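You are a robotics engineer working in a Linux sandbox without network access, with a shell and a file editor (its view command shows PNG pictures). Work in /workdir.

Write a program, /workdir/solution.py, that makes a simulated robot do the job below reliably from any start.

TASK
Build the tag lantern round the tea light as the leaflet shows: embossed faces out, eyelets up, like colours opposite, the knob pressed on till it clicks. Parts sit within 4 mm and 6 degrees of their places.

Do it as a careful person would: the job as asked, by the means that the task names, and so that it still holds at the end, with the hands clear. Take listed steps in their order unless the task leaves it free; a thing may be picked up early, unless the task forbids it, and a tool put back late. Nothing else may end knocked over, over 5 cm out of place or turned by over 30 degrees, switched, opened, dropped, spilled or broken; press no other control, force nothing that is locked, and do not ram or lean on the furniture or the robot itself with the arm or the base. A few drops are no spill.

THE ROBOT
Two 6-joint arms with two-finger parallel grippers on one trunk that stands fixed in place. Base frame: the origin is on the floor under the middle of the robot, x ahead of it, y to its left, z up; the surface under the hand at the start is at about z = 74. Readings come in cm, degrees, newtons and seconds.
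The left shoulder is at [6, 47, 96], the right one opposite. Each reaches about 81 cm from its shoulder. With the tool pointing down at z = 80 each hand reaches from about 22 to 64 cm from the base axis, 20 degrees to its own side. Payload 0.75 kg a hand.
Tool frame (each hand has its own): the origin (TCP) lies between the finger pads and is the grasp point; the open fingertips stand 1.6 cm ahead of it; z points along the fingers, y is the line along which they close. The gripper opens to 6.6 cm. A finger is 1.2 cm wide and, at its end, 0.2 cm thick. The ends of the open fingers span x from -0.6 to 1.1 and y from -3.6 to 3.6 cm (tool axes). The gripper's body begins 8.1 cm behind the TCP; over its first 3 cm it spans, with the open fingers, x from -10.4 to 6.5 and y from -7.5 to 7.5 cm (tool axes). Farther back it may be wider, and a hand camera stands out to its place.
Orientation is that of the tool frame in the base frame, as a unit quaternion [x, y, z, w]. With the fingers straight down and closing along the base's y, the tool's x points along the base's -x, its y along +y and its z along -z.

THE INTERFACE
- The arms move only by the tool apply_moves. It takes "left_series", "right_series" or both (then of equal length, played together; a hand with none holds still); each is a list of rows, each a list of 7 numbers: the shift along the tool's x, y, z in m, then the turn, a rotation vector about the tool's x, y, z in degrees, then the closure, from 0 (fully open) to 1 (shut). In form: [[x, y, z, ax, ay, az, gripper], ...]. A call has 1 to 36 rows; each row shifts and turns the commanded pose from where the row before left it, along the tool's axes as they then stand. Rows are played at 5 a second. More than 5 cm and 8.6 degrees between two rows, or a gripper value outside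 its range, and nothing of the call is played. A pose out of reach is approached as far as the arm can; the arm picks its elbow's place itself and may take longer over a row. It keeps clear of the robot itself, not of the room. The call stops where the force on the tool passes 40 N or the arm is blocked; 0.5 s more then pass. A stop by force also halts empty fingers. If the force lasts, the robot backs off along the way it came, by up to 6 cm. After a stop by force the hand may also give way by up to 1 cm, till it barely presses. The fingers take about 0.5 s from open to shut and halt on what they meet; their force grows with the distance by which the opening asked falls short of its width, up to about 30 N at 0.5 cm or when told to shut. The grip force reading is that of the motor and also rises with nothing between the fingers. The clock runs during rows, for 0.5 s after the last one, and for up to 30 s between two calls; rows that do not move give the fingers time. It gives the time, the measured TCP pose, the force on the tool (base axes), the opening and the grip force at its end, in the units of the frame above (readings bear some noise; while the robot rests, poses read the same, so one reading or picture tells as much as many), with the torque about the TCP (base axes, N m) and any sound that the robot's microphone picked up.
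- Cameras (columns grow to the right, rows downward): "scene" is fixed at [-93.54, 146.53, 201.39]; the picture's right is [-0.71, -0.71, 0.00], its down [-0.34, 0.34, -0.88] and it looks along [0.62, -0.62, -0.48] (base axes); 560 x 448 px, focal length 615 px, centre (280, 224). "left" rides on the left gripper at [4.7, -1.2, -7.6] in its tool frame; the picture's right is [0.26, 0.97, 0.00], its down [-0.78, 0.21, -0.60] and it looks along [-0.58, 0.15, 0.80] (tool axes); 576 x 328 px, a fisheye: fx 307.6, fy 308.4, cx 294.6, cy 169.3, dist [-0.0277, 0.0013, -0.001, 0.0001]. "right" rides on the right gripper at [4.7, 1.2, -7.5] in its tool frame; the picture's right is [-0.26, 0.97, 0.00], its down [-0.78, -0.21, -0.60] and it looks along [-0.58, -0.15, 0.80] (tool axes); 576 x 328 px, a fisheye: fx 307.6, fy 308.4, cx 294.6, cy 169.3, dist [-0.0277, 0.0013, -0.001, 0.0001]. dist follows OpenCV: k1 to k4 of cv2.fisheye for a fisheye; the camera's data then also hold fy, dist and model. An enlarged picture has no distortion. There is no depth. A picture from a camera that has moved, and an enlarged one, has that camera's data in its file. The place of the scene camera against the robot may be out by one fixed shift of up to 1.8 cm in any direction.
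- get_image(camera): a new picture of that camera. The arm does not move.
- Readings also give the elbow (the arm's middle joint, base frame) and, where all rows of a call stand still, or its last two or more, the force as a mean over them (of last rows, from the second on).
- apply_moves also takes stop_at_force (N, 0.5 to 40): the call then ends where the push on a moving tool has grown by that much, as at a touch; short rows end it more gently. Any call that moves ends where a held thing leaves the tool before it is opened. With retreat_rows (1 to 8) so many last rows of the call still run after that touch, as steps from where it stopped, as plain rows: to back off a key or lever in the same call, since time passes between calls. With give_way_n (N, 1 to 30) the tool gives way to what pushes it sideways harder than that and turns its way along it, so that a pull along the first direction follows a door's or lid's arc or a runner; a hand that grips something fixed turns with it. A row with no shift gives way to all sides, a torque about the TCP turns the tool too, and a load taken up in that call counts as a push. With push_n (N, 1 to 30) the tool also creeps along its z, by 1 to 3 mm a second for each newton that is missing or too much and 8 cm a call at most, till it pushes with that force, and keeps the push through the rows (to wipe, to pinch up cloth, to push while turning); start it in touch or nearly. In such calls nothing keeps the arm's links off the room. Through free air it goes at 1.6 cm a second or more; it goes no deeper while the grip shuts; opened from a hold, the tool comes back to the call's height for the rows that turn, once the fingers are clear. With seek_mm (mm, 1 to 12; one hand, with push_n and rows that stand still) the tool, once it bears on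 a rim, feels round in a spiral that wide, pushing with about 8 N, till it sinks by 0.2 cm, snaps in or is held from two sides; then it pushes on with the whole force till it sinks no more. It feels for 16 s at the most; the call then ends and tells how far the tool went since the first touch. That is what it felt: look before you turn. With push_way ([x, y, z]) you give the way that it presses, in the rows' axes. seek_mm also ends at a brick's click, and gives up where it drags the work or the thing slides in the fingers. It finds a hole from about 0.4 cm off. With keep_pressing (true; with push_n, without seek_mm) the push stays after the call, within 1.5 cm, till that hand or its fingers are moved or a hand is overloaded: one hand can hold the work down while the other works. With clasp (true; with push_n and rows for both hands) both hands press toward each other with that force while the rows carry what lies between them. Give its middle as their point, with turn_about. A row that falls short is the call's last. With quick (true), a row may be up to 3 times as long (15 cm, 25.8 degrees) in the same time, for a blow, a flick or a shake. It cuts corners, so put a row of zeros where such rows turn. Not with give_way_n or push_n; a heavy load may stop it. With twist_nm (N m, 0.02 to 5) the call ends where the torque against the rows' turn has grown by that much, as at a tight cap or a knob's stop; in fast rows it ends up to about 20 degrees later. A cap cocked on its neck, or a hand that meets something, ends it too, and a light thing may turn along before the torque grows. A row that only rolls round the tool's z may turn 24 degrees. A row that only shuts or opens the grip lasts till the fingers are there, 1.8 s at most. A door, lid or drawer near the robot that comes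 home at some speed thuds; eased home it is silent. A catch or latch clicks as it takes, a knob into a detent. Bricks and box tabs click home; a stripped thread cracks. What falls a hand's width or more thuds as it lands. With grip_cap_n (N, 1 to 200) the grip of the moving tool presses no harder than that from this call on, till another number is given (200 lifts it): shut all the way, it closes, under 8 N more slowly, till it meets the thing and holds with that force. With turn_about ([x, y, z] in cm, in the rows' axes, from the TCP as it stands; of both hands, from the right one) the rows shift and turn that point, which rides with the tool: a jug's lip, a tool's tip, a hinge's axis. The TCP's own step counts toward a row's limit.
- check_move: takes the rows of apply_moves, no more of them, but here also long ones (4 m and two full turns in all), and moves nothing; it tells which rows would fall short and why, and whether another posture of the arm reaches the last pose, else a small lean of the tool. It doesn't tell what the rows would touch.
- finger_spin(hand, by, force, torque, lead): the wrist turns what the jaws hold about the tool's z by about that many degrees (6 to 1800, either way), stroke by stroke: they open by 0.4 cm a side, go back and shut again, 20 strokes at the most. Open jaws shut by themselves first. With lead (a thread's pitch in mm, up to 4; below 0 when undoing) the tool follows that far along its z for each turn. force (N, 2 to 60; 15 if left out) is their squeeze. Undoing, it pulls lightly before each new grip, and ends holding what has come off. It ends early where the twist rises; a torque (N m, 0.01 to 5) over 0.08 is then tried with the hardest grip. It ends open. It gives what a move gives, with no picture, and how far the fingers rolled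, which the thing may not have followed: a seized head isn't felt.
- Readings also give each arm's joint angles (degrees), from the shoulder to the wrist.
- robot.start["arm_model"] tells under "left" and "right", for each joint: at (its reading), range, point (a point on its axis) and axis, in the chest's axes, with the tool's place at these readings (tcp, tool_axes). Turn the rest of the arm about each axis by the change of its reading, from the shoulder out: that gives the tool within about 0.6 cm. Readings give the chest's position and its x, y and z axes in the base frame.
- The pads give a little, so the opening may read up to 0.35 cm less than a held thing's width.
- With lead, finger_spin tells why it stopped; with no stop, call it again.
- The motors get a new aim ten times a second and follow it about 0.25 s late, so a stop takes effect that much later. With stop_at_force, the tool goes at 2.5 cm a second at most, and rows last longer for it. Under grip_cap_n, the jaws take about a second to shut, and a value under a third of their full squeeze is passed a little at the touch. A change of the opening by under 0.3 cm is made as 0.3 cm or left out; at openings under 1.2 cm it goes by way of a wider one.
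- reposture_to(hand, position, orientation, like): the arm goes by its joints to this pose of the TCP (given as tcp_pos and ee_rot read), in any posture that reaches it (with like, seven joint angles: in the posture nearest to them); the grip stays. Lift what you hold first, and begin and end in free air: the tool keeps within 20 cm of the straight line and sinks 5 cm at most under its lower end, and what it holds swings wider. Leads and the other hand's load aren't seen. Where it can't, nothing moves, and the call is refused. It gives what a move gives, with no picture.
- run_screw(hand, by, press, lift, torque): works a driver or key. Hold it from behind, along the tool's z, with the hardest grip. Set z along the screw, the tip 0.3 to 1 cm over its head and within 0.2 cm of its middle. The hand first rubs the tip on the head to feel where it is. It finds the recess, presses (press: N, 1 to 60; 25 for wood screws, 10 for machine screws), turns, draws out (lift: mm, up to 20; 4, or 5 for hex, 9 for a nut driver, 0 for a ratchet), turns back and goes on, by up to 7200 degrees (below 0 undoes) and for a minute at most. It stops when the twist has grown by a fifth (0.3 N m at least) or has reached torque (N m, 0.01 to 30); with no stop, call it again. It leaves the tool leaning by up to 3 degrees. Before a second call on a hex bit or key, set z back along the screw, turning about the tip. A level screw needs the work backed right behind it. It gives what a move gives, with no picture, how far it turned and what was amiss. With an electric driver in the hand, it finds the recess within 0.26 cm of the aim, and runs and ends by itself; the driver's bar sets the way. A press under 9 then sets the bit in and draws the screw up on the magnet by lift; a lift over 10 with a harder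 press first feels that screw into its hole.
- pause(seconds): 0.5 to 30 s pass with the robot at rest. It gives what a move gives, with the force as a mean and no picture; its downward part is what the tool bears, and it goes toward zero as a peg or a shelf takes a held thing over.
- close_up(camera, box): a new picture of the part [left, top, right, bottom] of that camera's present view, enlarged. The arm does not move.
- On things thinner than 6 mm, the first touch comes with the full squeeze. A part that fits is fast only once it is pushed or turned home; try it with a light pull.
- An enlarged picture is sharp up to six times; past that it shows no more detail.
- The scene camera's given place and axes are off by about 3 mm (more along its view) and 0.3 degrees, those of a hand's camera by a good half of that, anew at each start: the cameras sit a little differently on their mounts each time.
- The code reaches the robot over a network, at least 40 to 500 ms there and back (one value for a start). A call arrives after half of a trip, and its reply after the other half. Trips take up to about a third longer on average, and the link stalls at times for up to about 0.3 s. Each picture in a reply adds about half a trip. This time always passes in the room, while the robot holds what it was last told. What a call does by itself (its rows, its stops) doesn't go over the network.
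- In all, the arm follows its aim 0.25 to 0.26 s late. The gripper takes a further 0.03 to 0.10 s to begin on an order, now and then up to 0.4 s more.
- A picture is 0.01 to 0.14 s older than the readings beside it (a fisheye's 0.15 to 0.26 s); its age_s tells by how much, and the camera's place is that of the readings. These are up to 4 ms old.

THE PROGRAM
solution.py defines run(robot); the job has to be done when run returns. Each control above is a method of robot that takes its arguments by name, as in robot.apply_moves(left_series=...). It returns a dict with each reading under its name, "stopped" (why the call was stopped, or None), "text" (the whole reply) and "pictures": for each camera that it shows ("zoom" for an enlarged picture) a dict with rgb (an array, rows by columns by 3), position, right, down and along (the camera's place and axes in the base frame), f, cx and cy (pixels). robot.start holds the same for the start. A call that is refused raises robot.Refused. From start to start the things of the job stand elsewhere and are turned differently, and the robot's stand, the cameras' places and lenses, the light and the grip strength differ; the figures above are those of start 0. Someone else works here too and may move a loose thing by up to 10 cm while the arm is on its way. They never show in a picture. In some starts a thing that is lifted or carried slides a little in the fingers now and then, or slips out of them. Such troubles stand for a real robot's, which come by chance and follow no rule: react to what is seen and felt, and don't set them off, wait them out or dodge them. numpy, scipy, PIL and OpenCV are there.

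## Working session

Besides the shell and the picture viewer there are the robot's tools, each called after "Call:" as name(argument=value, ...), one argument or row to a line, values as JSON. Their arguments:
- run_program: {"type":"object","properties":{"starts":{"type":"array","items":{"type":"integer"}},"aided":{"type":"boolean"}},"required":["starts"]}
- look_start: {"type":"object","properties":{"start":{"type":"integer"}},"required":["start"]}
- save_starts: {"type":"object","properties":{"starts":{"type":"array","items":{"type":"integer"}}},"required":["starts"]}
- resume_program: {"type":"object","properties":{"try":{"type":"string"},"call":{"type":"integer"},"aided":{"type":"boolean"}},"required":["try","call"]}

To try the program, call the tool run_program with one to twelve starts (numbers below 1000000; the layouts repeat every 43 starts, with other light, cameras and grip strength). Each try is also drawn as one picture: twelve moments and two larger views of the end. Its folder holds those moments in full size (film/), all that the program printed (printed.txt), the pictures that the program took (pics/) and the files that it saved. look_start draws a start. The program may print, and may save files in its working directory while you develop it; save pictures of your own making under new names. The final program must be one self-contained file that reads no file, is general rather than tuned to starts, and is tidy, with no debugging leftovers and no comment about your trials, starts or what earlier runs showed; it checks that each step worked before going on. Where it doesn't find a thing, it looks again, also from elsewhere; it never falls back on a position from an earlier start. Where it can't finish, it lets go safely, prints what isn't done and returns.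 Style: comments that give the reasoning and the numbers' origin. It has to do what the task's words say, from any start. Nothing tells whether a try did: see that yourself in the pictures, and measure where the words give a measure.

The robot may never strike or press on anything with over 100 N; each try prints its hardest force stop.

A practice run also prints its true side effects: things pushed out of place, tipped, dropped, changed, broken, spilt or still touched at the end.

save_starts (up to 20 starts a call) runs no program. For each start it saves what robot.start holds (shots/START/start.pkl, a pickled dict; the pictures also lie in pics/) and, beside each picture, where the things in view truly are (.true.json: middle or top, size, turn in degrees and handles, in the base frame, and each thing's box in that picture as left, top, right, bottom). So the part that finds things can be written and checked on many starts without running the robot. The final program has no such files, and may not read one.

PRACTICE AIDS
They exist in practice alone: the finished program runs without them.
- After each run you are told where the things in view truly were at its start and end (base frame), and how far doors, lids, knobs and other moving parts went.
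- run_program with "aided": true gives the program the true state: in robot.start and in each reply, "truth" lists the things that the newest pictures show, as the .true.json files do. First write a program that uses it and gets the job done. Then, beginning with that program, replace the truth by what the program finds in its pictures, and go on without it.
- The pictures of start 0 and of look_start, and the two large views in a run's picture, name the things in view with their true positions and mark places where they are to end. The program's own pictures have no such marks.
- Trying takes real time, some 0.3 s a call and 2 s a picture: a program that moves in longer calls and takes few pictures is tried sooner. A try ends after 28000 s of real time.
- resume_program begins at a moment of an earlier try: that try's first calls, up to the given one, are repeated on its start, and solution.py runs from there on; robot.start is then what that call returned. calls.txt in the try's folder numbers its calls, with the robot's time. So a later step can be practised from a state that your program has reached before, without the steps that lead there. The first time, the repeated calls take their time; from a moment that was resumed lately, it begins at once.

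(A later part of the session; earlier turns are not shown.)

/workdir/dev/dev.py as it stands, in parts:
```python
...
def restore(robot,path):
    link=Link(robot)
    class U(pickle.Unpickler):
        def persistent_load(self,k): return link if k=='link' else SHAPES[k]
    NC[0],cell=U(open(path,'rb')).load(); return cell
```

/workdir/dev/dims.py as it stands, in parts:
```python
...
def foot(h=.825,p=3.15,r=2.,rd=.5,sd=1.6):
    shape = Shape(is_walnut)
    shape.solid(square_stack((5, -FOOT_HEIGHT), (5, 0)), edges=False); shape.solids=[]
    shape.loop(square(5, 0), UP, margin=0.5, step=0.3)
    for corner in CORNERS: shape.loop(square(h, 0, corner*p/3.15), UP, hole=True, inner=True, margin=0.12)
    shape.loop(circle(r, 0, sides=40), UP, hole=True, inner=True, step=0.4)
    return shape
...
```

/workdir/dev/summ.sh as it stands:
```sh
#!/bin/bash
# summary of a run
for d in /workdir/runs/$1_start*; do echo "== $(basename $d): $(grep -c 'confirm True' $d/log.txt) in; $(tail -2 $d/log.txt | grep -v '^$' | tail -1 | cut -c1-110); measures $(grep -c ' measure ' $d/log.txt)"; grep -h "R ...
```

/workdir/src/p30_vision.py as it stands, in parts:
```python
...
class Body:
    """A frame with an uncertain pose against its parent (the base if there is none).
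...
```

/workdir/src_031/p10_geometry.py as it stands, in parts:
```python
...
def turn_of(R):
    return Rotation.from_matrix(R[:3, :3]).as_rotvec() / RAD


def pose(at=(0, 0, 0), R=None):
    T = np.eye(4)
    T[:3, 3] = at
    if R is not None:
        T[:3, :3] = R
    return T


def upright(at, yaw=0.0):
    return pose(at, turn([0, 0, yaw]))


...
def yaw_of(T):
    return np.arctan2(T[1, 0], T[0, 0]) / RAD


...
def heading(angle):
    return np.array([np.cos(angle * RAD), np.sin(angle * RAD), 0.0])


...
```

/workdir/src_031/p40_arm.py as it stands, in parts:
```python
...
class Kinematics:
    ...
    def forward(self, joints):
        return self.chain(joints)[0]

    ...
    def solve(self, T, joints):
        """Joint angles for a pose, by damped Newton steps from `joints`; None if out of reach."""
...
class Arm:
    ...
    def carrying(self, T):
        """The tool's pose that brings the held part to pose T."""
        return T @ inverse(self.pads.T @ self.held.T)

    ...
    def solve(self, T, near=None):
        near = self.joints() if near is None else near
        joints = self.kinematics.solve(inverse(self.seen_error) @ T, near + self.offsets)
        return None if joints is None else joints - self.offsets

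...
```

```bash
cd /workdir; dev/summ.sh 032 170 4; grep -n "plan\|inspect" runs/032_start23/log.txt | head -12 | cut -c1-200; grep -v "  settled" runs/032_start14/log.txt | tail -32 | head -12 | cut -c1-250
```

```text
== 032_start0: 12 in;  798  775s ALL DONE; measures 40
794:snap 
== 032_start1: 12 in;  757  799s ALL DONE; measures 41
753:snap 
== 032_start10: 12 in;  890  833s ALL DONE; measures 46
 734  701s plan NONE knob
886:snap 
== 032_start11: 12 in;  820  872s ALL DONE; measures 44
816:snap 
== 032_start12: 12 in;  922  979s ALL DONE; measures 44
 479  503s confirm False [ 0.37 -0.01  0.02] [-0.4 -1.7  0.2] [ 0.88 88.  ] tag at [38.48 -5.55 81.62] yaw 10 tilt 1.7 | err [-0.12  0.35  0.02] yaw 0 true tilt 90
 539  571s confirm False [ 0.49 -0.15  0.03] [-0.6 -2.3 -0.3] [ 0.99 90.  ] tag at [38.57 -5.7  81.63] yaw 9 tilt 2.3 | err [-0.03  0.2   0.03] yaw -1 true tilt 90
 597  632s confirm False [0.63 0.02 0.  ] [-0.1 -2.7 -0.2] [ 0.99 92.  ] tag at [38.67 -5.67 81.6 ] yaw 9 tilt 2.7 | err [ 0.07  0.13 -0.  ] yaw -1 true tilt 90
 650  694s confirm False [0.3  0.02 0.02] [-0.2 -1.6  0.5] [ 0.86 88.  ] tag at [38.29 -5.41 81.62] yaw 5 tilt 1.6 | err [ 0.19 -0.01  0.02] yaw 1 true tilt 90
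615:thud 918:snap 
== 032_start13: 12 in;  828  776s ALL DONE; measures 38
 646  599s confirm False [-0.15  0.04  0.38] [-0.  -0.1  0.3] [  0.66 854.  ] frame at [35.84 -6.98 88.08] yaw 101 tilt 0.1 | err [-0.16 -0.28  0.38] yaw -0 true tilt 0
824:snap 
== 032_start14: 5 in; load.Trouble: the tag could not be put in its place; measures 24
 465  391s !! RECOVER tag Trouble("the right arm can't reach [38. -3. 98.]") ['fit:191', 'place:218', 'insert:282', 'line:249', 'reach:173']
 465  391s !! RECOVER tag Trouble("the right arm can't reach [38. -3. 99.]") ['fit:189', 'recover:244', 'back_off:188', 'line:249', 'reach:173']
 465  391s !! RECOVER tag Trouble("the right arm can't reach [38. -3. 99.]") ['fit:189', 'recover:244', 'back_off:188', 'line:249', 'reach:173']
 465  391s !! RECOVER tag Trouble("the right arm can't reach [38. -3. 99.]") ['fit:189', 'recover:244', 'back_off:188', 'line:249', 'reach:173']

== 032_start23: 0 in; load.Trouble: the tea light could not be put in its place; measures 0
  95   99s plan NONE tea light
  95   99s plan NONE tea light
  95   99s plan NONE tea light
  95   99s plan NONE tea light

== 032_start3: 12 in;  961 1022s ALL DONE; measures 53
 127  133s plan NONE post
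 127  133s plan NONE post
 127  133s plan NONE post
 127  133s plan NONE post
957:snap 
== 032_start30: 12 in; 1178 1076s ALL DONE; measures 48
 527  463s confirm False [ 0.81 -0.21  0.1 ] [-1.3 -3.7 -0.1] [ 0.95 88.  ] tag at [38.25 -5.41 81.69] yaw 12 tilt 3.9 | err [ 0.85 -0.11  0.09] yaw -1 true tilt 90
 569  524s !! RECOVER tag Lost("the tag isn't where it should be") ['fit:191', 'place:218', 'insert:280', 'slide_in:322', 'measure:298']
 635  596s confirm False [0.82 0.07 0.01] [-0.1 -4.1  0.5] [ 0.94 92.  ] tag at [38.21 -5.06 81.6 ] yaw 12 tilt 4.1 | err [ 0.51  0.14 -0.  ] yaw -1 true tilt 90
 689  645s confirm False [ 0.65 -0.05  0.04] [-0.5 -3.6  0.2] [ 0.93 92.  ] tag at [38.47 -5.19 81.63] yaw 12 tilt 3.7 | err [0.27 0.01 0.03] yaw -1 true tilt 90
1174:snap 
== 032_start8: 12 in;  718  715s ALL DONE; measures 30
  74   85s plan NONE tea light
  74   85s plan NONE tea light
  74   85s plan NONE tea light
  74   85s plan NONE tea light
714:snap 
== 032_start9: 12 in;  756  734s ALL DONE; measures 36
  72   85s plan NONE tea light
  72   85s plan NONE tea light
  72   85s plan NONE tea light
  72   85s plan NONE tea light
752:snap 
11:  45   49s inspect True [  0.98 520.  ] frame at [38.02 38.73 75.65] yaw 0 tilt 16.6 | err [ 0.02  0.73 -0.35] yaw -1 true tilt 16
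13:  49   53s inspect False [ 0.4 70. ] tea light at [67.78  3.28 75.78] yaw -2 tilt 22.5 | err [ 14.28 -10.42  -0.52] yaw -44 true tilt 21
15:  52   55s inspect False [ 0.29 71.  ] tea light at [61.83 16.62 75.67] yaw 2 tilt 21.0 | err [ 8.33  2.92 -0.63] yaw -40 true tilt 21
17:  57   60s inspect False [  0.39 145.  ] tea light at [66.7  12.19 75.69] yaw -0 tilt 8.6 | err [13.2  -1.51 -0.61] yaw -42 true tilt 21
19:  68   72s inspect False [ 0.3 70. ] tea light at [67.18 -4.4  75.8 ] yaw 4 tilt 34.6 | err [ 13.68 -18.1   -0.5 ] yaw -38 true tilt 21
21:  73   78s inspect True [  0.89 123.  ] tea light at [53.91 14.58 76.08] yaw 1 tilt 20.9 | err [ 0.41  0.88 -0.22] yaw -41 true tilt 21
23:  78   84s inspect True [  0.88 520.  ] roof at [ 31.25 -16.02  77.39] yaw 84 tilt 2.0 | err [ 0.45  0.58 -0.01] yaw -0 true tilt 2
25:  78   84s plan right foot pick lean 15 toward 95 x [ 0.08 -0.96 -0.26] seat lean 15 toward 100 x [ 0.17 -0.95 -0.26] [35.  -4.  76.2] tilt 0 q [ 47.  53.  61.  10.  59. -57.] [ 55.  36.  94.  13. 
32:  95   99s plan NONE tea light
33:  95   99s plan NONE tea light
34:  95   99s plan NONE tea light
35:  95   99s plan NONE tea light
 465  391s !! RECOVER tag Trouble("the right arm can't reach [38. -3. 99.]") ['fit:189', 'recover:244', 'back_off:188', 'line:249', 'reach:173']
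 465  391s == checkpoint rec465
 465  391s !! RECOVER tag Trouble("the right arm can't reach [38. -3. 99.]") ['fit:189', 'recover:244', 'back_off:188', 'line:249', 'reach:173']
 465  391s == checkpoint rec465
 465  391s !! RECOVER tag Trouble("the right arm can't reach [38. -3. 99.]") ['fit:189', 'recover:244', 'back_off:188', 'line:249', 'reach:173']
 465  391s == checkpoint rec465
 465  391s !! RECOVER tag Trouble("the right arm can't reach [38. -3. 99.]") ['fit:189', 'recover:244', 'back_off:188', 'line:249', 'reach:173']
 465  391s == checkpoint rec465
 465  391s !! RECOVER tag Trouble("the right arm can't reach [38. -3. 99.]") ['fit:189', 'recover:244', 'back_off:188', 'line:249', 'reach:173']
 465  391s == checkpoint rec465
 465  391s !! RECOVER tag Trouble("the right arm can't reach [38. -3. 99.]") ['fit:189', 'recover:244', 'back_off:188', 'line:249', 'reach:173']
 465  391s == checkpoint rec465
```

```bash
cd /workdir; awk '$1>=425 && $1<=540' runs/032_start12/log.txt | grep -v "settled\|side " | cut -c1-260; ls runs/032_start12 | grep "v04[4-8]"
```

```text
 426  432s confirm True [-0.06 -0.15 -0.01] [-0.1 -0.1  0. ] [  0.94 128.  ] tag at [32.02 -6.23 81.59] yaw -170 tilt 0.1 | err [-0.38  0.67 -0.01] yaw -0 true tilt 90
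 426  432s == checkpoint 09
 427  434s plan right tag pick lean 0 toward 71 x [-0.08  1.    0.  ] seat lean 0 toward 35 x [ 0.17 -0.99 -0.  ] [38.19 -5.31 76.2 ] tilt 0 q [ 20.  28.  91.   1.  62. 107.] [ 52.  40.  67.   1.  73. -47.]
 434  441s   at grip [  0.94 211.  ] tag at [ 49.17 -30.68  80.21] yaw -175 tilt 0.1 | err [0.17 0.42 0.01] yaw 1 true tilt 90
 437  442s took [  0.05 209.  ] open 0.08 F [-4.4, -2.4, 0.6] tag at [ 49.23 -30.65  80.22] yaw -175 tilt 0.1 | err [0.23 0.45 0.02] yaw 1 true tilt 90
 438  443s   touchy line miss [-0.09 -0.01 -0.22  0.06  0.08 -0.04] F [0.1, -0.5, -3.9] 
 449  462s   measure rel [-0.35  0.41  1.65] [-0.1  0.3 -0.4] grooves [[0.39, -3.55], [0.35, 2.75]] sup [0.8, 0.89, 0.63, 0.85, 0.93, 0.83] pads [-0.02  0.02  0.05] [ 0.1 -0.1 -0.1] tops [[-0.04, -0.04], [-0.04, 0.01]]
 451  464s   touchy line miss [-0.18 -0.07 -0.07 -0.12  0.12  0.17] F [-0.2, 0.3, -2.3] 
 455  471s   measure rel [-0.19 -0.1   0.2 ] [-0.3  0.   0.1] grooves [[0.19, -3.05], [0.2, 3.25]] sup [0.86, 0.91, 0.51, 0.85, 0.93, 0.85] pads [-0.01  0.03  0.05] [ 0.2  0.1 -0.1] tops [[-0.02, -0.02], [-0.02, 0.03]]
 465  478s   lined up [[0.1, -0.9], [0.3, -0.9]] rel [ 0.07 -0.05  0.42] [ 0.1 -0.4 -0.2]
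 466  480s   dipped rel [-0.07 -0.19 -0.72] [-0.7  0.6 -0.2] F [-4.9, -4.5, -0.2]
 467  482s   touchy line miss [ 0.    0.01 -0.08 -0.26 -0.02  0.19] F [7.0, 8.3, 0.6] 
 468  484s   touchy line miss [ 0.03 -0.05  0.2   0.32 -0.04 -0.26] F [-0.2, 0.7, 1.8] 
 472  492s   measure rel [ 0.13  0.06 -6.87] [ 0.7 -0.5 -1.1] grooves [[-0.02, -3.12], [-0.14, 3.15]] sup [0.88, 0.79, 0.49, 0.9, 0.78, 0.57] pads [ 0.02 -0.01  0.02] [ 0.6 -0.6  0.7] tops [[0.01, -0.02], [-0.02, -0.01]]
 473  496s   touchy line miss [ 0.07 -0.1   0.29  0.25 -0.5  -0.29] F [1.2, 1.7, 2.9] 
 479  503s confirm False [ 0.37 -0.01  0.02] [-0.4 -1.7  0.2] [ 0.88 88.  ] tag at [38.48 -5.55 81.62] yaw 10 tilt 1.7 | err [-0.12  0.35  0.02] yaw 0 true tilt 90
 481  507s plan right tag pick lean 2 toward -2 x [ 0.18 -0.98  0.01] seat lean 0 toward 32 x [ 0.17 -0.98 -0.  ] [38.27 -5.61 76.2 ] tilt 0 q [ 52.  39.  69.  -1.  72. -46.] [ 51.  39.  68.   1.  73. -47.]
 487  511s   at grip [ 0.8 73. ] tag at [38.58 -5.62 81.63] yaw 10 tilt 0.4 | err [-0.02  0.28  0.03] yaw 0 true tilt 90
 493  515s took [ 0.78 73.  ] open 0.08 F [3.4, 3.2, 1.5] tag at [38.56 -5.56 81.62] yaw 10 tilt 0.3 | err [-0.04  0.34  0.02] yaw 0 true tilt 90
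 494  517s   touchy line miss [-0.01  0.04 -0.14 -0.02 -0.02 -0.09] F [-6.2, -8.5, -3.5] 
 504  533s   measure rel [-0.37  0.24  1.92] [ 0.5 -0.   0.3] grooves [[0.34, -3.43], [0.38, 2.89]] sup [0.87, 0.89, 0.79, 0.83, 0.95, 0.82] pads [0.08 0.02 0.02] [ 0.1  0.  -0.1] tops [[-0.06, -0.04], [-0.04, -0.01]]
 506  534s   touchy line miss [ 0.05  0.17 -0.06  0.2  -0.1   0.05] F [-2.1, -2.3, 0.1] 
 510  539s   measure rel [0.09 0.14 0.2 ] [ 0.1 -0.1  0.2] grooves [[-0.1, -3.33], [-0.08, 3.05]] sup [0.9, 0.89, 0.44, 0.85, 0.95, 0.87] pads [ 0.12  0.04 -0.07] [ 0.2 -0.1 -0. ] tops [[-0.02, 0.01], [0.06, 0.02]]
 525  551s   lined up [[-0.1, -0.7], [-0.0, -0.7]] rel [ 0.03 -0.04  0.24] [ 0.1 -0.2 -0.1]
 526  552s   dipped rel [-0.11 -0.14 -0.84] [-0.7  0.7 -0.1] F [-4.7, -4.9, -1.2]
 527  553s   touchy line miss [ 0.01  0.02 -0.16 -0.25  0.09 -0.03] F [6.6, 8.3, 0.8] 
 528  555s   touchy line miss [ 0.07  0.04 -0.01 -0.17  0.18 -0.02] F [0.6, 1.4, 1.4] 
 532  561s   measure rel [ 0.13  0.03 -7.02] [-0.1 -0.4 -0.3] grooves [[-0.07, -3.18], [-0.11, 3.1]] sup [0.9, 0.79, 0.53, 0.91, 0.83, 0.6] pads [ 0.13  0.01 -0.07] [ 0.6 -0.3  0.6] tops [[-0.0, -0.04], [-0.02, -0.07]]
 533  564s   touchy line miss [ 0.15 -0.03  0.11 -0.18  0.04 -0.44] F [0.4, 1.6, 2.0] 
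 539  571s confirm False [ 0.49 -0.15  0.03] [-0.6 -2.3 -0.3] [ 0.99 90.  ] tag at [38.57 -5.7  81.63] yaw 9 tilt 2.3 | err [-0.03  0.2   0.03] yaw -1 true tilt 90
v0449_054_m_tag.jpg
v0455_055_m_tag.jpg
v0472_056_m_tag.jpg
v0479_057_c_tag.jpg
v0487_058_take.jpg
```

View /workdir/runs/032_start12/v0479_057_c_tag.jpg

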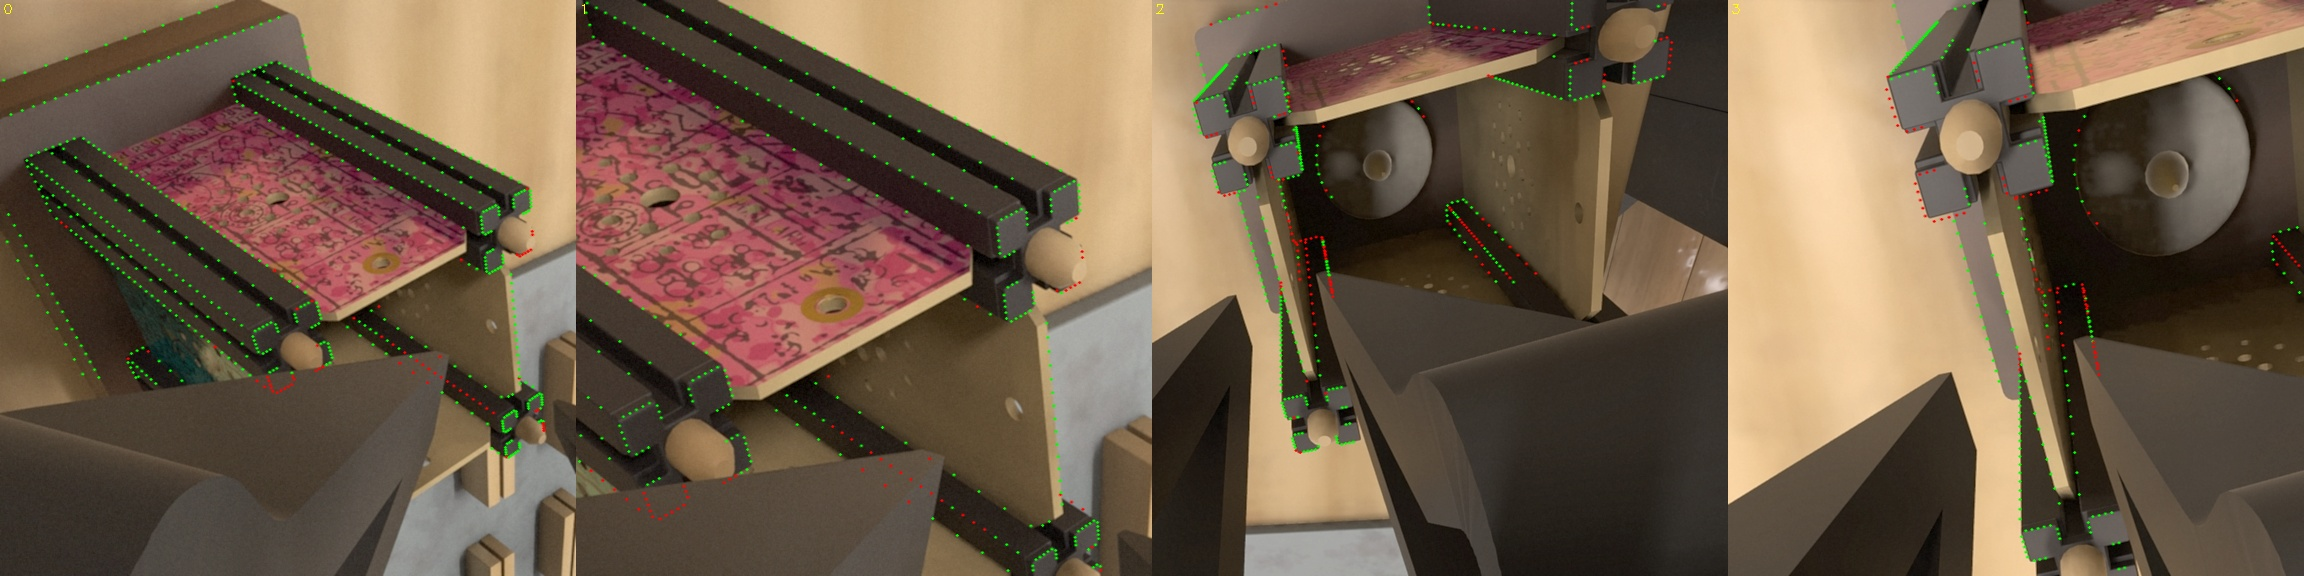

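View /workdir/runs/032_start12/v0472_056_m_tag.jpg

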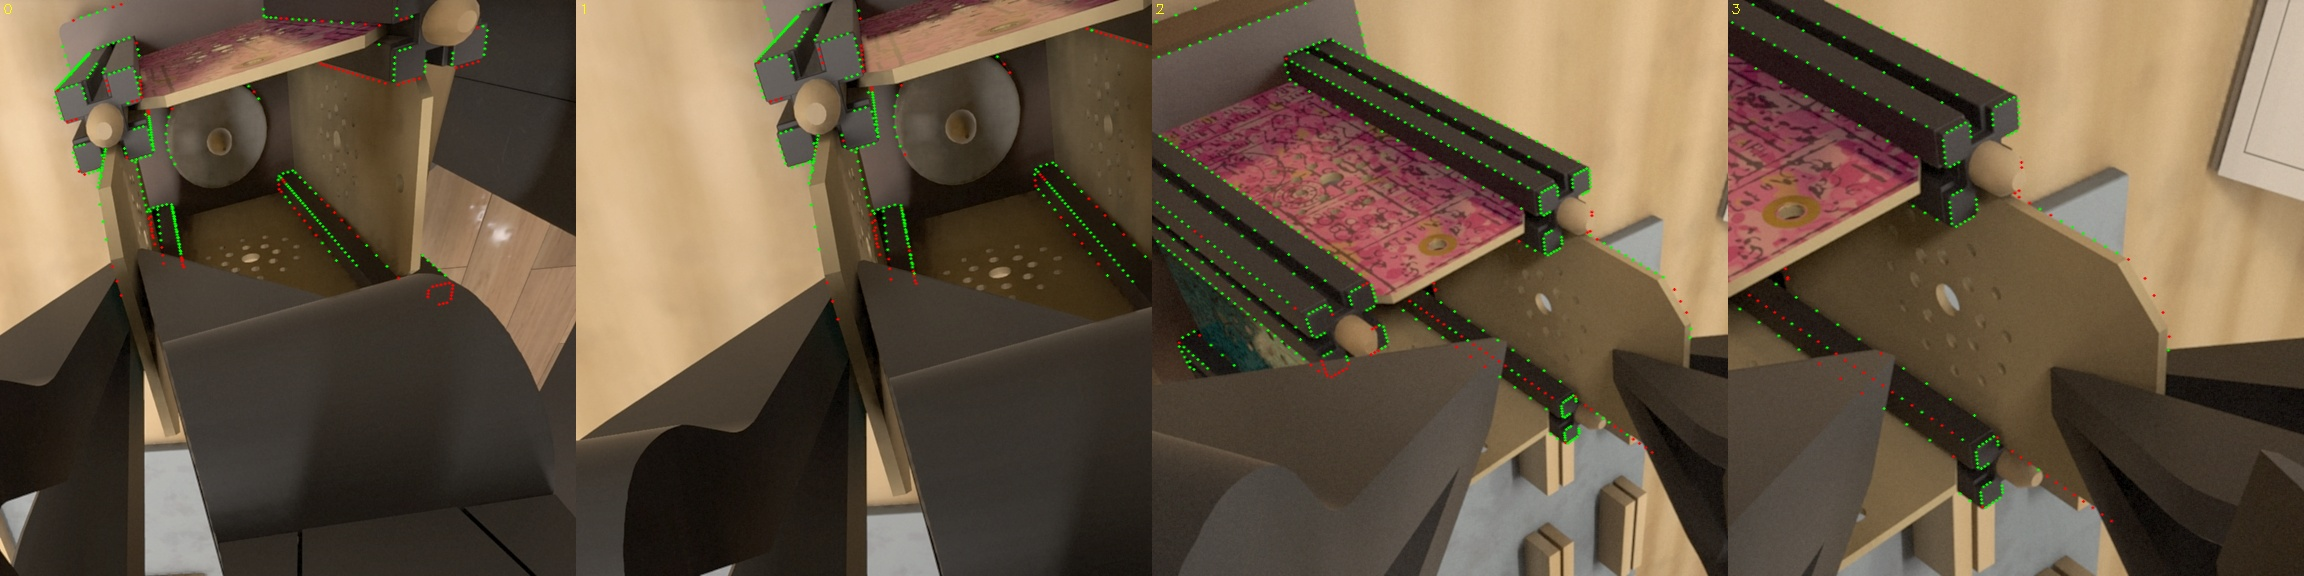

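```bash
cd /workdir; awk '$1>=300 && $1<=465' runs/032_start14/log.txt | grep -v "settled\|side \|RECOVER\|checkpoint rec" | cut -c1-230 | tail -42; tail -12 runs/032_start14/moves.txt | cut -c1-200
```

```text
 301  266s took [  0.52 246.  ] open 0.09 F [-5.6, -2.0, -0.5] tag at [ 54.88 -34.25  80.16] yaw 177 tilt 0.2 | err [-0.32  0.25 -0.04] yaw -0 true tilt 90
 302  267s   touchy line miss [-0.17 -0.02 -1.22 -0.43  1.27  0.05] F [2.4, 0.8, -4.2] 
 311  281s   measure rel [-0.94 -0.14  1.17] [-0.5  1.  -0.3] grooves [[0.99, -2.99], [0.96, 3.32]] sup [0.96, 0.94, 0.89, 0.88, 0.92, 0.89] pads [ 0.02  0.02 -0.33] [ 0.3 -0.2 -0. ] tops [[-0.01, 0.01], [-0.03, 0.0]]
 313  282s   touchy line miss [ 0.2   0.01  0.19  0.28 -0.36 -0.11] F [0.3, -1.4, 1.3] 
 317  286s   measure rel [ 0.   -0.23  0.46] [-0.5 -0.1 -0.3] grooves [[0.01, -2.93], [-0.02, 3.42]] sup [0.96, 0.96, 0.91, 0.94, 0.92, 0.88] pads [ 0.02  0.03 -0.36] [ 0.3 -0.2 -0. ] tops [[0.02, 0.02], [-0.03, -0.0]]
 338  296s   lined up [[-0.7, -1.3], [-0.7, -1.3]] rel [-0.04 -0.15  0.24] [-0.5 -0.   0. ]
 339  296s   dipped rel [-0.25 -0.23 -0.7 ] [-0.   0.8  0. ] F [-5.0, -7.9, -1.8]
 340  297s   touchy line miss [ 0.13  0.11 -0.16 -0.15 -0.   -0.  ] F [6.5, 8.9, 0.1] 
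 341  299s   touchy line miss [ 0.16  0.13  0.48  0.18 -0.23 -0.2 ] F [0.3, -0.1, 2.3] 
 345  304s   measure rel [ 0.06 -0.08 -6.55] [-0.1 -0.2 -1.6] grooves [[0.03, -3.36], [-0.14, 3.53]] sup [0.95, 0.97, 0.91, 0.94, 0.91, 0.9] pads [ 0.01  0.03 -0.3 ] [ 0.4 -0.1 -0.1] tops [[0.51, 0.19], [-0.13, 0.01]]
 346  307s   touchy line miss [ 0.02 -0.11 -0.51 -0.68 -0.02 -0.17] F [-2.7, -4.4, -2.3] 
 350  315s   measure rel [-0.1  -0.24  0.94] [-0.1  0.4 -0.3] grooves [[0.13, -2.89], [0.1, 3.37]] sup [0.96, 0.95, 0.93, 0.86, 0.89, 0.89] pads [ 0.03  0.03 -0.35] [ 0.2 -0.1 -0. ] tops [[-0.06, 0.02], [-0.02, 0.02]]
 352  316s   touchy line miss [ 0.09 -0.04 -0.09 -0.37 -0.02 -0.15] F [6.1, 10.7, 2.1] 
 356  321s   measure rel [-0.14 -0.09  0.2 ] [-0.   0.5 -0.2] grooves [[0.16, -3.04], [0.14, 3.21]] sup [0.95, 0.96, 0.9, 0.92, 0.9, 0.88] pads [ 0.02  0.03 -0.33] [ 0.3 -0.2 -0.1] tops [[-0.06, 0.02], [-0.01, 0.01]]
 380  330s   lined up [[-1.5, -0.6], [-1.5, -0.6]] rel [-0.09 -0.11  0.58] [-0.6 -0.1  0.1]
 381  330s   dipped rel [-0.22 -0.16 -0.32] [-0.1  0.6  0. ] F [-0.5, 0.2, 1.4]
 382  331s   touchy line miss [-0.01 -0.03  0.14 -0.   -0.13 -0.01] F [-5.8, -8.2, -1.3] 
 386  336s   measure rel [-0.23 -0.07  1.54] [ 0.3  0.2 -0.5] grooves [[0.26, -3.06], [0.21, 3.18]] sup [0.95, 0.9, 0.89, 0.91, 0.9, 0.79] pads [ 0.03  0.01 -0.24] [-0.1  0.5  0.4] tops [[-0.07, 0.06], [-0.01, 0.04]]
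 388  337s   touchy line miss [ 0.02  0.08 -0.04  0.01  0.09  0.01] F [6.7, 10.2, 1.0] 
 392  342s   measure rel [ 0.05 -0.09  0.3 ] [-0.4  0.4  0.5] grooves [[-0.07, -3.04], [-0.01, 3.23]] sup [0.95, 0.95, 0.9, 0.9, 0.89, 0.85] pads [ 0.02  0.03 -0.33] [ 0.3 -0.2 -0.1] tops [[-0.05, 0.04], [-0.02, 0.03]]
 404  347s   lined up [[0.3, -0.3], [0.2, -0.3]] rel [ 0.06 -0.07  0.36] [-0.4 -0.3  0. ]
 405  347s   dipped rel [-0.07 -0.11 -0.4 ] [ 0.1  0.3 -0.1] F [-2.2, -2.9, -0.1]
 406  348s   touchy line miss [ 0.02 -0.    0.22  0.12 -0.24  0.24] F [-5.4, -8.2, -2.9] 
 410  352s   measure rel [-0.06 -0.15  1.59] [-0.3  0.2 -0.1] grooves [[0.07, -2.98], [0.06, 3.3]] sup [0.96, 0.95, 0.88, 0.9, 0.89, 0.89] pads [ 0.03  0.03 -0.33] [ 0.3 -0.2  0. ] tops [[-0.04, 0.05], [-0.02, 0.03]]
 412  353s   touchy line miss [ 0.2  -0.07 -0.08 -0.13 -0.29 -0.16] F [7.2, 11.0, 1.4] 
 416  358s   measure rel [-0.13 -0.2   0.22] [-0.2  0.2  0.1] grooves [[0.13, -3.0], [0.14, 3.42]] sup [0.95, 0.95, 0.91, 0.97, 0.92, 0.88] pads [ 0.01  0.02 -0.33] [ 0.3 -0.1 -0.1] tops [[0.1, 0.05], [-0.03, 0.02]]
 422  361s   lined up [[-0.4, -0.5], [-0.5, -0.4]] rel [-0.02 -0.07  0.26] [-0.  -0.1  0.1]
 423  362s   dipped rel [-0.23  0.04 -0.73] [0.8 0.8 0.2] F [-6.2, -8.9, -2.7]
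 424  362s   touchy line miss [ 0.15 -0.   -0.09 -0.26  0.09 -0.12] F [6.0, 10.1, 1.4] 
 425  364s   touchy line miss [ 0.14  0.11  0.42  0.18 -0.13 -0.23] F [0.0, -0.3, 1.7] 
 429  368s   measure rel [ 0.   -0.02 -6.54] [-0.  -0.3  0.1] grooves [[0.01, -3.29], [0.01, 3.35]] sup [0.94, 0.96, 0.91, 0.96, 0.86, 0.92] pads [ 0.02  0.03 -0.36] [ 0.3 -0.1  0. ] tops [[0.32, 0.13], [-0.03, 0.16]]
 430  371s   touchy line miss [ 0.42 -0.15  0.05  0.03  0.01 -0.25] F [-5.5, -7.1, -2.9] 
 434  376s   measure rel [-0.17 -0.55  1.38] [ 0.  -0.2 -1. ] grooves [[0.2, -2.58], [0.1, 3.68]] sup [0.95, 0.95, 0.96, 0.93, 0.93, 0.86] pads [ 0.02  0.02 -0.25] [ 0.2 -0.   0.1] tops [[-0.07, 0.06], [-0.01, 0.03]]
 436  377s   touchy line miss [ 1.18  0.06  0.43  0.81 -0.51 -0.01] F [4.9, 7.6, 9.1] 
 440  381s   measure rel [-0.09 -1.17  0.77] [-0.5 -0.7 -1.1] grooves [[0.1, -2.03], [-0.02, 4.43]] sup [0.88, 0.95, 0.95, 0.94, 0.9, 0.69] pads [ 0.03 -0.   -0.1 ] [0.1 0.3 0.3] tops [[0.06, 0.17], [-0.01, 0.02]]
 464  390s   lined up [[-9.3, -33.5], [-9.3, -31.1]] rel [-0.88 -3.28  0.46] [-0.4 -0.3  0. ]
 465  391s   dipped rel [-0.9  -3.28  0.07] [-0.2 -0.   0. ] F [-5.3, -7.1, 8.1]
 465  391s Traceback (most recent call last):
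454 apply_moves right 2 {} t 645.6 [38.57, -3.51, 97.45] q [54.4, 43.2, 0.0, 39.9, -3.4, 97.8, 43.5] F [-1.6, -2.6, -0.7] op 0.09  []
455 apply_moves right 2 {} t 646.5 [38.67, -3.43, 97.36] q [54.4, 43.2, 0.0, 40.1, -3.4, 97.3, 43.5] F [3.6, 4.5, 1.3] op 0.09  []
456 apply_moves right 2 {} t 647.5 [38.54, -3.4, 97.38] q [54.4, 43.2, 0.0, 40.0, -3.1, 97.6, 43.5] F [-3.0, -2.9, -2.5] op 0.09  []
457 apply_moves right 2 {} t 648.5 [38.64, -3.39, 97.42] q [54.4, 43.2, 0.0, 40.0, -3.3, 97.4, 43.5] F [1.4, 1.7, 0.8] op 0.09  []
458 apply_moves right 2 {} t 649.5 [38.63, -3.4, 97.32] q [54.4, 43.2, 0.0, 40.2, -3.3, 97.3, 43.5] F [2.5, 2.3, 0.4] op 0.09  []
459 apply_moves right 2 {} t 650.5 [38.61, -3.52, 97.37] q [54.4, 43.2, 0.0, 40.0, -3.4, 97.7, 43.5] F [-2.4, -2.7, -1.8] op 0.09  []
460 apply_moves right 2 {} t 651.4 [38.7, -3.53, 97.51] q [54.4, 43.2, 0.0, 39.8, -3.6, 97.8, 43.4] F [-4.4, -6.9, -2.9] op 0.09  []
461 apply_moves right 2 {} t 652.4 [38.58, -3.49, 97.52] q [54.4, 43.2, 0.0, 39.8, -3.3, 97.9, 43.5] F [-2.7, -5.0, -2.5] op 0.09  []
462 apply_moves right 2 {} t 653.4 [38.61, -3.44, 97.53] q [54.4, 43.2, 0.0, 39.8, -3.3, 97.7, 43.5] F [0.1, 1.4, 0.4] op 0.09  []
463 apply_moves right 2 {} t 654.3 [38.64, -3.45, 97.49] q [54.4, 43.2, 0.0, 39.9, -3.3, 97.6, 43.5] F [2.7, 3.4, 3.4] op 0.09  []
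464 apply_moves right 2 {} t 655.3 [38.64, -3.4, 97.48] q [54.5, 43.2, 0.0, 39.9, -3.5, 97.5, 43.4] F [3.1, 3.7, 1.8] op 0.09  []
465 apply_moves right 5 {} t 656.9 [38.67, -3.36, 97.09] q [54.5, 43.7, 0.0, 39.7, -3.5, 97.5, 43.4] F [-5.3, -7.1, 8.1] op 0.09  []
```

```bash
cd /workdir; grep -E "^(42[3-9]|43[0-9]|44[0-9]|45[0-3]) apply" runs/032_start14/moves.txt | cut -c1-150; grep offsets runs/032_start14/log.txt | cut -c1-150; cd dev; python - <<'E'
from dev import *
class R: start={}
for f in ('cp_06','cp_rec465'):
    c=restore(R,f'/workdir/runs/032_start14/{f}.pkl'); print(c.right.lag.T, c.right.seen_error[:3,3], turn_of(c.right.seen_error)); print(c.left.lag.T)
E
rm -f log.txt moves.txt
```

```text
423 apply_moves right 5 {} t 615.7 [35.56, -3.28, 96.35] q [57.2, 39.3, 0.0, 49.1, -3.2, 94.1, 47.5] F [-6.2, -8.9, -2.7] op 0.09  []
424 apply_moves right 7 {} t 617.7 [35.61, -3.22, 94.49] q [57.1, 38.7, 0.0, 53.7, -3.2, 89.1, 47.6] F [6.0, 10.1, 1.4] op 0.09  []
425 apply_moves right 10 {} t 620.3 [35.55, -3.15, 90.49] q [57.2, 39.4, 0.0, 60.1, -3.1, 81.5, 47.9] F [0.0, -0.3, 1.7] op 0.09  []
430 apply_moves right 21 {} t 626.6 [35.97, -3.27, 98.48] q [56.8, 39.1, 0.0, 45.4, -3.1, 96.6, 47.9] F [-5.5, -7.1, -2.9] op 0.09  []
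435 apply_moves right 2 {} t 629.2 [36.46, -3.43, 98.28] q [56.4, 39.5, 0.0, 45.1, -3.6, 96.5, 46.5] F [-4.7, -5.5, -1.3] op 0.09  []
436 apply_moves right 2 {} t 630.2 [36.55, -3.12, 97.83] q [56.4, 39.4, 0.0, 46.1, -3.2, 94.8, 46.5] F [4.9, 7.6, 9.1] op 0.09  []
441 apply_moves right 2 {} t 632.8 [38.38, -3.19, 97.91] q [54.8, 42.6, 0.0, 40.1, -3.4, 97.3, 43.7] F [-6.2, -7.9, 0.4] op 0.09  []
442 apply_moves right 2 {} t 633.8 [38.56, -3.29, 97.89] q [54.6, 42.7, 0.0, 40.0, -3.4, 97.3, 43.6] F [-4.0, -2.8, 4.0] op 0.09  []
443 apply_moves right 2 {} t 634.9 [38.71, -3.36, 97.86] q [54.4, 43.0, 0.0, 39.5, -3.4, 97.6, 43.2] F [-2.8, -3.8, 6.0] op 0.09  []
444 apply_moves right 2 {} t 635.9 [38.89, -3.5, 97.05] q [54.1, 43.7, 0.0, 39.7, -3.4, 97.5, 43.2] F [-0.8, -0.9, 2.0] op 0.09  []
445 apply_moves right 2 {} t 636.8 [38.88, -3.53, 97.03] q [54.2, 43.7, 0.0, 39.8, -3.5, 97.6, 43.3] F [6.5, 8.8, 1.4] op 0.09  []
446 apply_moves right 2 {} t 637.8 [38.67, -3.4, 97.06] q [54.4, 43.7, 0.0, 39.8, -3.4, 97.6, 43.6] F [6.7, 6.8, 0.0] op 0.09  []
447 apply_moves right 2 {} t 638.8 [38.59, -3.51, 97.08] q [54.4, 43.7, 0.0, 39.8, -3.4, 98.1, 43.6] F [2.0, 3.2, -0.8] op 0.09  []
448 apply_moves right 2 {} t 639.8 [38.61, -3.46, 97.1] q [54.4, 43.6, 0.0, 39.8, -3.4, 97.8, 43.3] F [4.9, 7.7, 0.5] op 0.09  []
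449 apply_moves right 2 {} t 640.7 [38.63, -3.45, 97.18] q [54.4, 43.5, 0.0, 39.8, -3.4, 97.7, 43.5] F [6.6, 10.7, 1.1] op 0.09  []
450 apply_moves right 2 {} t 641.7 [38.58, -3.52, 97.1] q [54.4, 43.5, 0.0, 40.0, -3.4, 97.9, 43.5] F [-1.4, -0.6, -1.3] op 0.09  []
451 apply_moves right 2 {} t 642.7 [38.65, -3.45, 97.32] q [54.4, 43.2, 0.0, 40.2, -3.5, 97.4, 43.5] F [6.5, 8.7, 0.0] op 0.09  []
452 apply_moves right 2 {} t 643.6 [38.55, -3.54, 97.43] q [54.4, 43.2, 0.0, 39.9, -3.4, 97.9, 43.5] F [-3.8, -5.2, -2.9] op 0.09  []
453 apply_moves right 2 {} t 644.6 [38.57, -3.52, 97.44] q [54.4, 43.2, 0.0, 39.9, -3.4, 97.8, 43.5] F [-1.5, -2.4, -1.7] op 0.09  []
  20   26s offsets [-0.25 -0.6   0.12  1.81  1.24  3.82] [-0.68 -1.09  1.47  3.46 -1.24 -2.32] misfit 1.1 foot at [44.22  0.13 75.1 ] yaw 17 tilt 0.0 
[[-0.25 -0.07  0.35  0.38 -0.25 -0.45]
 [ 0.3   0.    0.19  0.    0.44  0.14]] [0.5  1.03 0.27] [ 0.55 -0.24 -0.06]
[[ 0.03 -0.48  0.61  0.02 -0.64 -0.03]
 [ 0.31  0.78  0.44  0.43  0.01  0.25]]
[[-0.31 -0.63  0.73  0.44 -0.49 -0.27]
 [ 0.41  0.95  0.33  0.21  0.1   0.26]] [-1.65  0.63 -0.33] [ 0.25 -0.41 -0.64]
[[ 0.12 -0.16  0.49  0.13 -0.34  0.17]
 [ 0.3   0.54  0.42  0.42  0.13  0.28]]
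```

```bash
cd /workdir; grep -E "^(43[0-9]|44[0-2]) " runs/032_start14/calls.txt | cut -c1-420; sed -n '/^430 /,/^441 /p' runs/032_start14/log.txt | grep side | cut -c1-200;  awk '$1>=425 && $1<=465' runs/032_start14/log.txt | grep "side " | cut -c1-200; ls runs/032_start14 | grep v04[34]
```

```text
430 626.6 s apply_moves
431 626.7 s close_up
432 626.8 s close_up
433 627.3 s close_up
434 627.4 s close_up
435 629.2 s apply_moves
436 630.2 s apply_moves
437 630.3 s close_up
438 630.4 s close_up
439 630.9 s close_up
440 630.9 s close_up
441 632.8 s apply_moves
442 633.8 s apply_moves
 427  366s   side 0.73 foot at [34.69 -6.41 75.1 ] yaw 10 tilt 0.0 | err [-1.01 -0.21  0.  ] yaw -1 true tilt 0
 432  373s   side 0.92 foot at [34.73 -6.44 75.1 ] yaw 10 tilt 0.0 | err [-0.97 -0.24  0.  ] yaw -1 true tilt 0
 438  378s   side 0.73 foot at [34.68 -6.39 75.1 ] yaw 10 tilt 0.0 | err [-1.02 -0.19  0.  ] yaw -1 true tilt 0
v0434_051_m_tag.jpg
v0440_052_m_tag.jpg
```

```bash
cd /workdir/dev; python - <<'E'
from dev import *
class R: start={}
c=restore(R,f'/workdir/runs/032_start14/cp_rec465.pkl'); a=c.right
q=np.array([54.5, 43.7, 39.7, -3.5, 97.5, 43.4])
print(a.pose(q)[:3,3], a.kinematics.forward(q)[:3,3], 'command',a.command[:3,3], a.kinematics.solve(a.command,q))
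print(c.foot.at, yaw_of(c.foot.T), a.held.at, [ (p.T[:3,3],turn_of(p.T)) for p in c.posts])
for side in (0,90,180,270):
    seat=Body(upright(PITCH*heading(side),side),parent=c.foot); base=[b for b in c.posts if np.linalg.norm((b.at-seat.at)[:2])<5]
    goal=c.aim(seat,base)@pose(11*UP); j=a.solve(a.carrying(goal),q); print(side,goal[:3,3],j)
E
rm -f log.txt moves.txt
```

```text
[37.51 -3.37 97.25] [38.65 -3.31 97.08] command [38.74 -3.51 95.62] [54.13 44.62 40.81 -3.02 96.88 43.17]
[34.68 -6.39 76.2 ] 10.338721576982307 [37.52 -3.42 87.27] [(array([ 3.15, -3.15, -1.6 ]), array([ 0., -0., 90.])), (array([-3.15, -3.15, -1.6 ]), array([ 0., -0., 90.])), (array([ 3.15,  3.15, -1.6 ]), array([-0.37,  0.8 , 89.86])), (array([-3.14,  3.16, -1.6 ]), array([-0.09,  0.  , 90.12]))]
0 [37.8  -5.74 87.2 ] [ 49.6   45.27  36.85  -3.55  99.31 130.52]
90 [34.13 -3.2  87.2 ] [54.44 43.52 40.03 -3.41 97.53 43.47]
180 [31.58 -6.95 87.2 ] [ 54.1   30.28  63.08  -3.07  87.82 -45.63]
270 [35.25 -9.49 87.2 ] [  48.81   31.45   61.14   -3.22   88.95 -140.84]
```

```bash
cd /workdir/dev; python - <<'E'
from dev import *
class R: start={}
np.set_printoptions(suppress=False,precision=3)
for f in ('032_start14/cp_rec465','032_start14/cp_06','032_start12/cp_09','032_start12/cp_13'):
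    c=restore(R,f'/workdir/runs/{f}.pkl')
    e=lambda T:np.abs(T[:3,:3].T@T[:3,:3]-np.eye(3)).max()
    print(f,*['%.0e'%e(T) for T in (c.right.seen_error,c.left.seen_error,c.right.mount,c.right.pads.T,c.foot.T,c.right.kinematics.tool,c.right.command,c.right.kinematics.forward(np.ones(6)*20),c.posts[0].T,c.tags[0].T)])
E
rm -f log.txt moves.txt
```

```text
032_start14/cp_rec465 9e-02 1e-03 1e-15 2e-15 1e-15 2e-07 2e-07 2e-07 2e-15 0e+00
032_start14/cp_06 2e-06 1e-06 1e-15 0e+00 1e-15 2e-07 2e-07 2e-07 2e-15 0e+00
032_start12/cp_09 7e-15 3e-14 4e-16 1e-15 9e-16 3e-16 3e-16 6e-16 9e-16 0e+00
032_start12/cp_13 3e-14 2e-14 4e-16 4e-16 3e-15 3e-16 3e-16 6e-16 9e-16 4e-15
```

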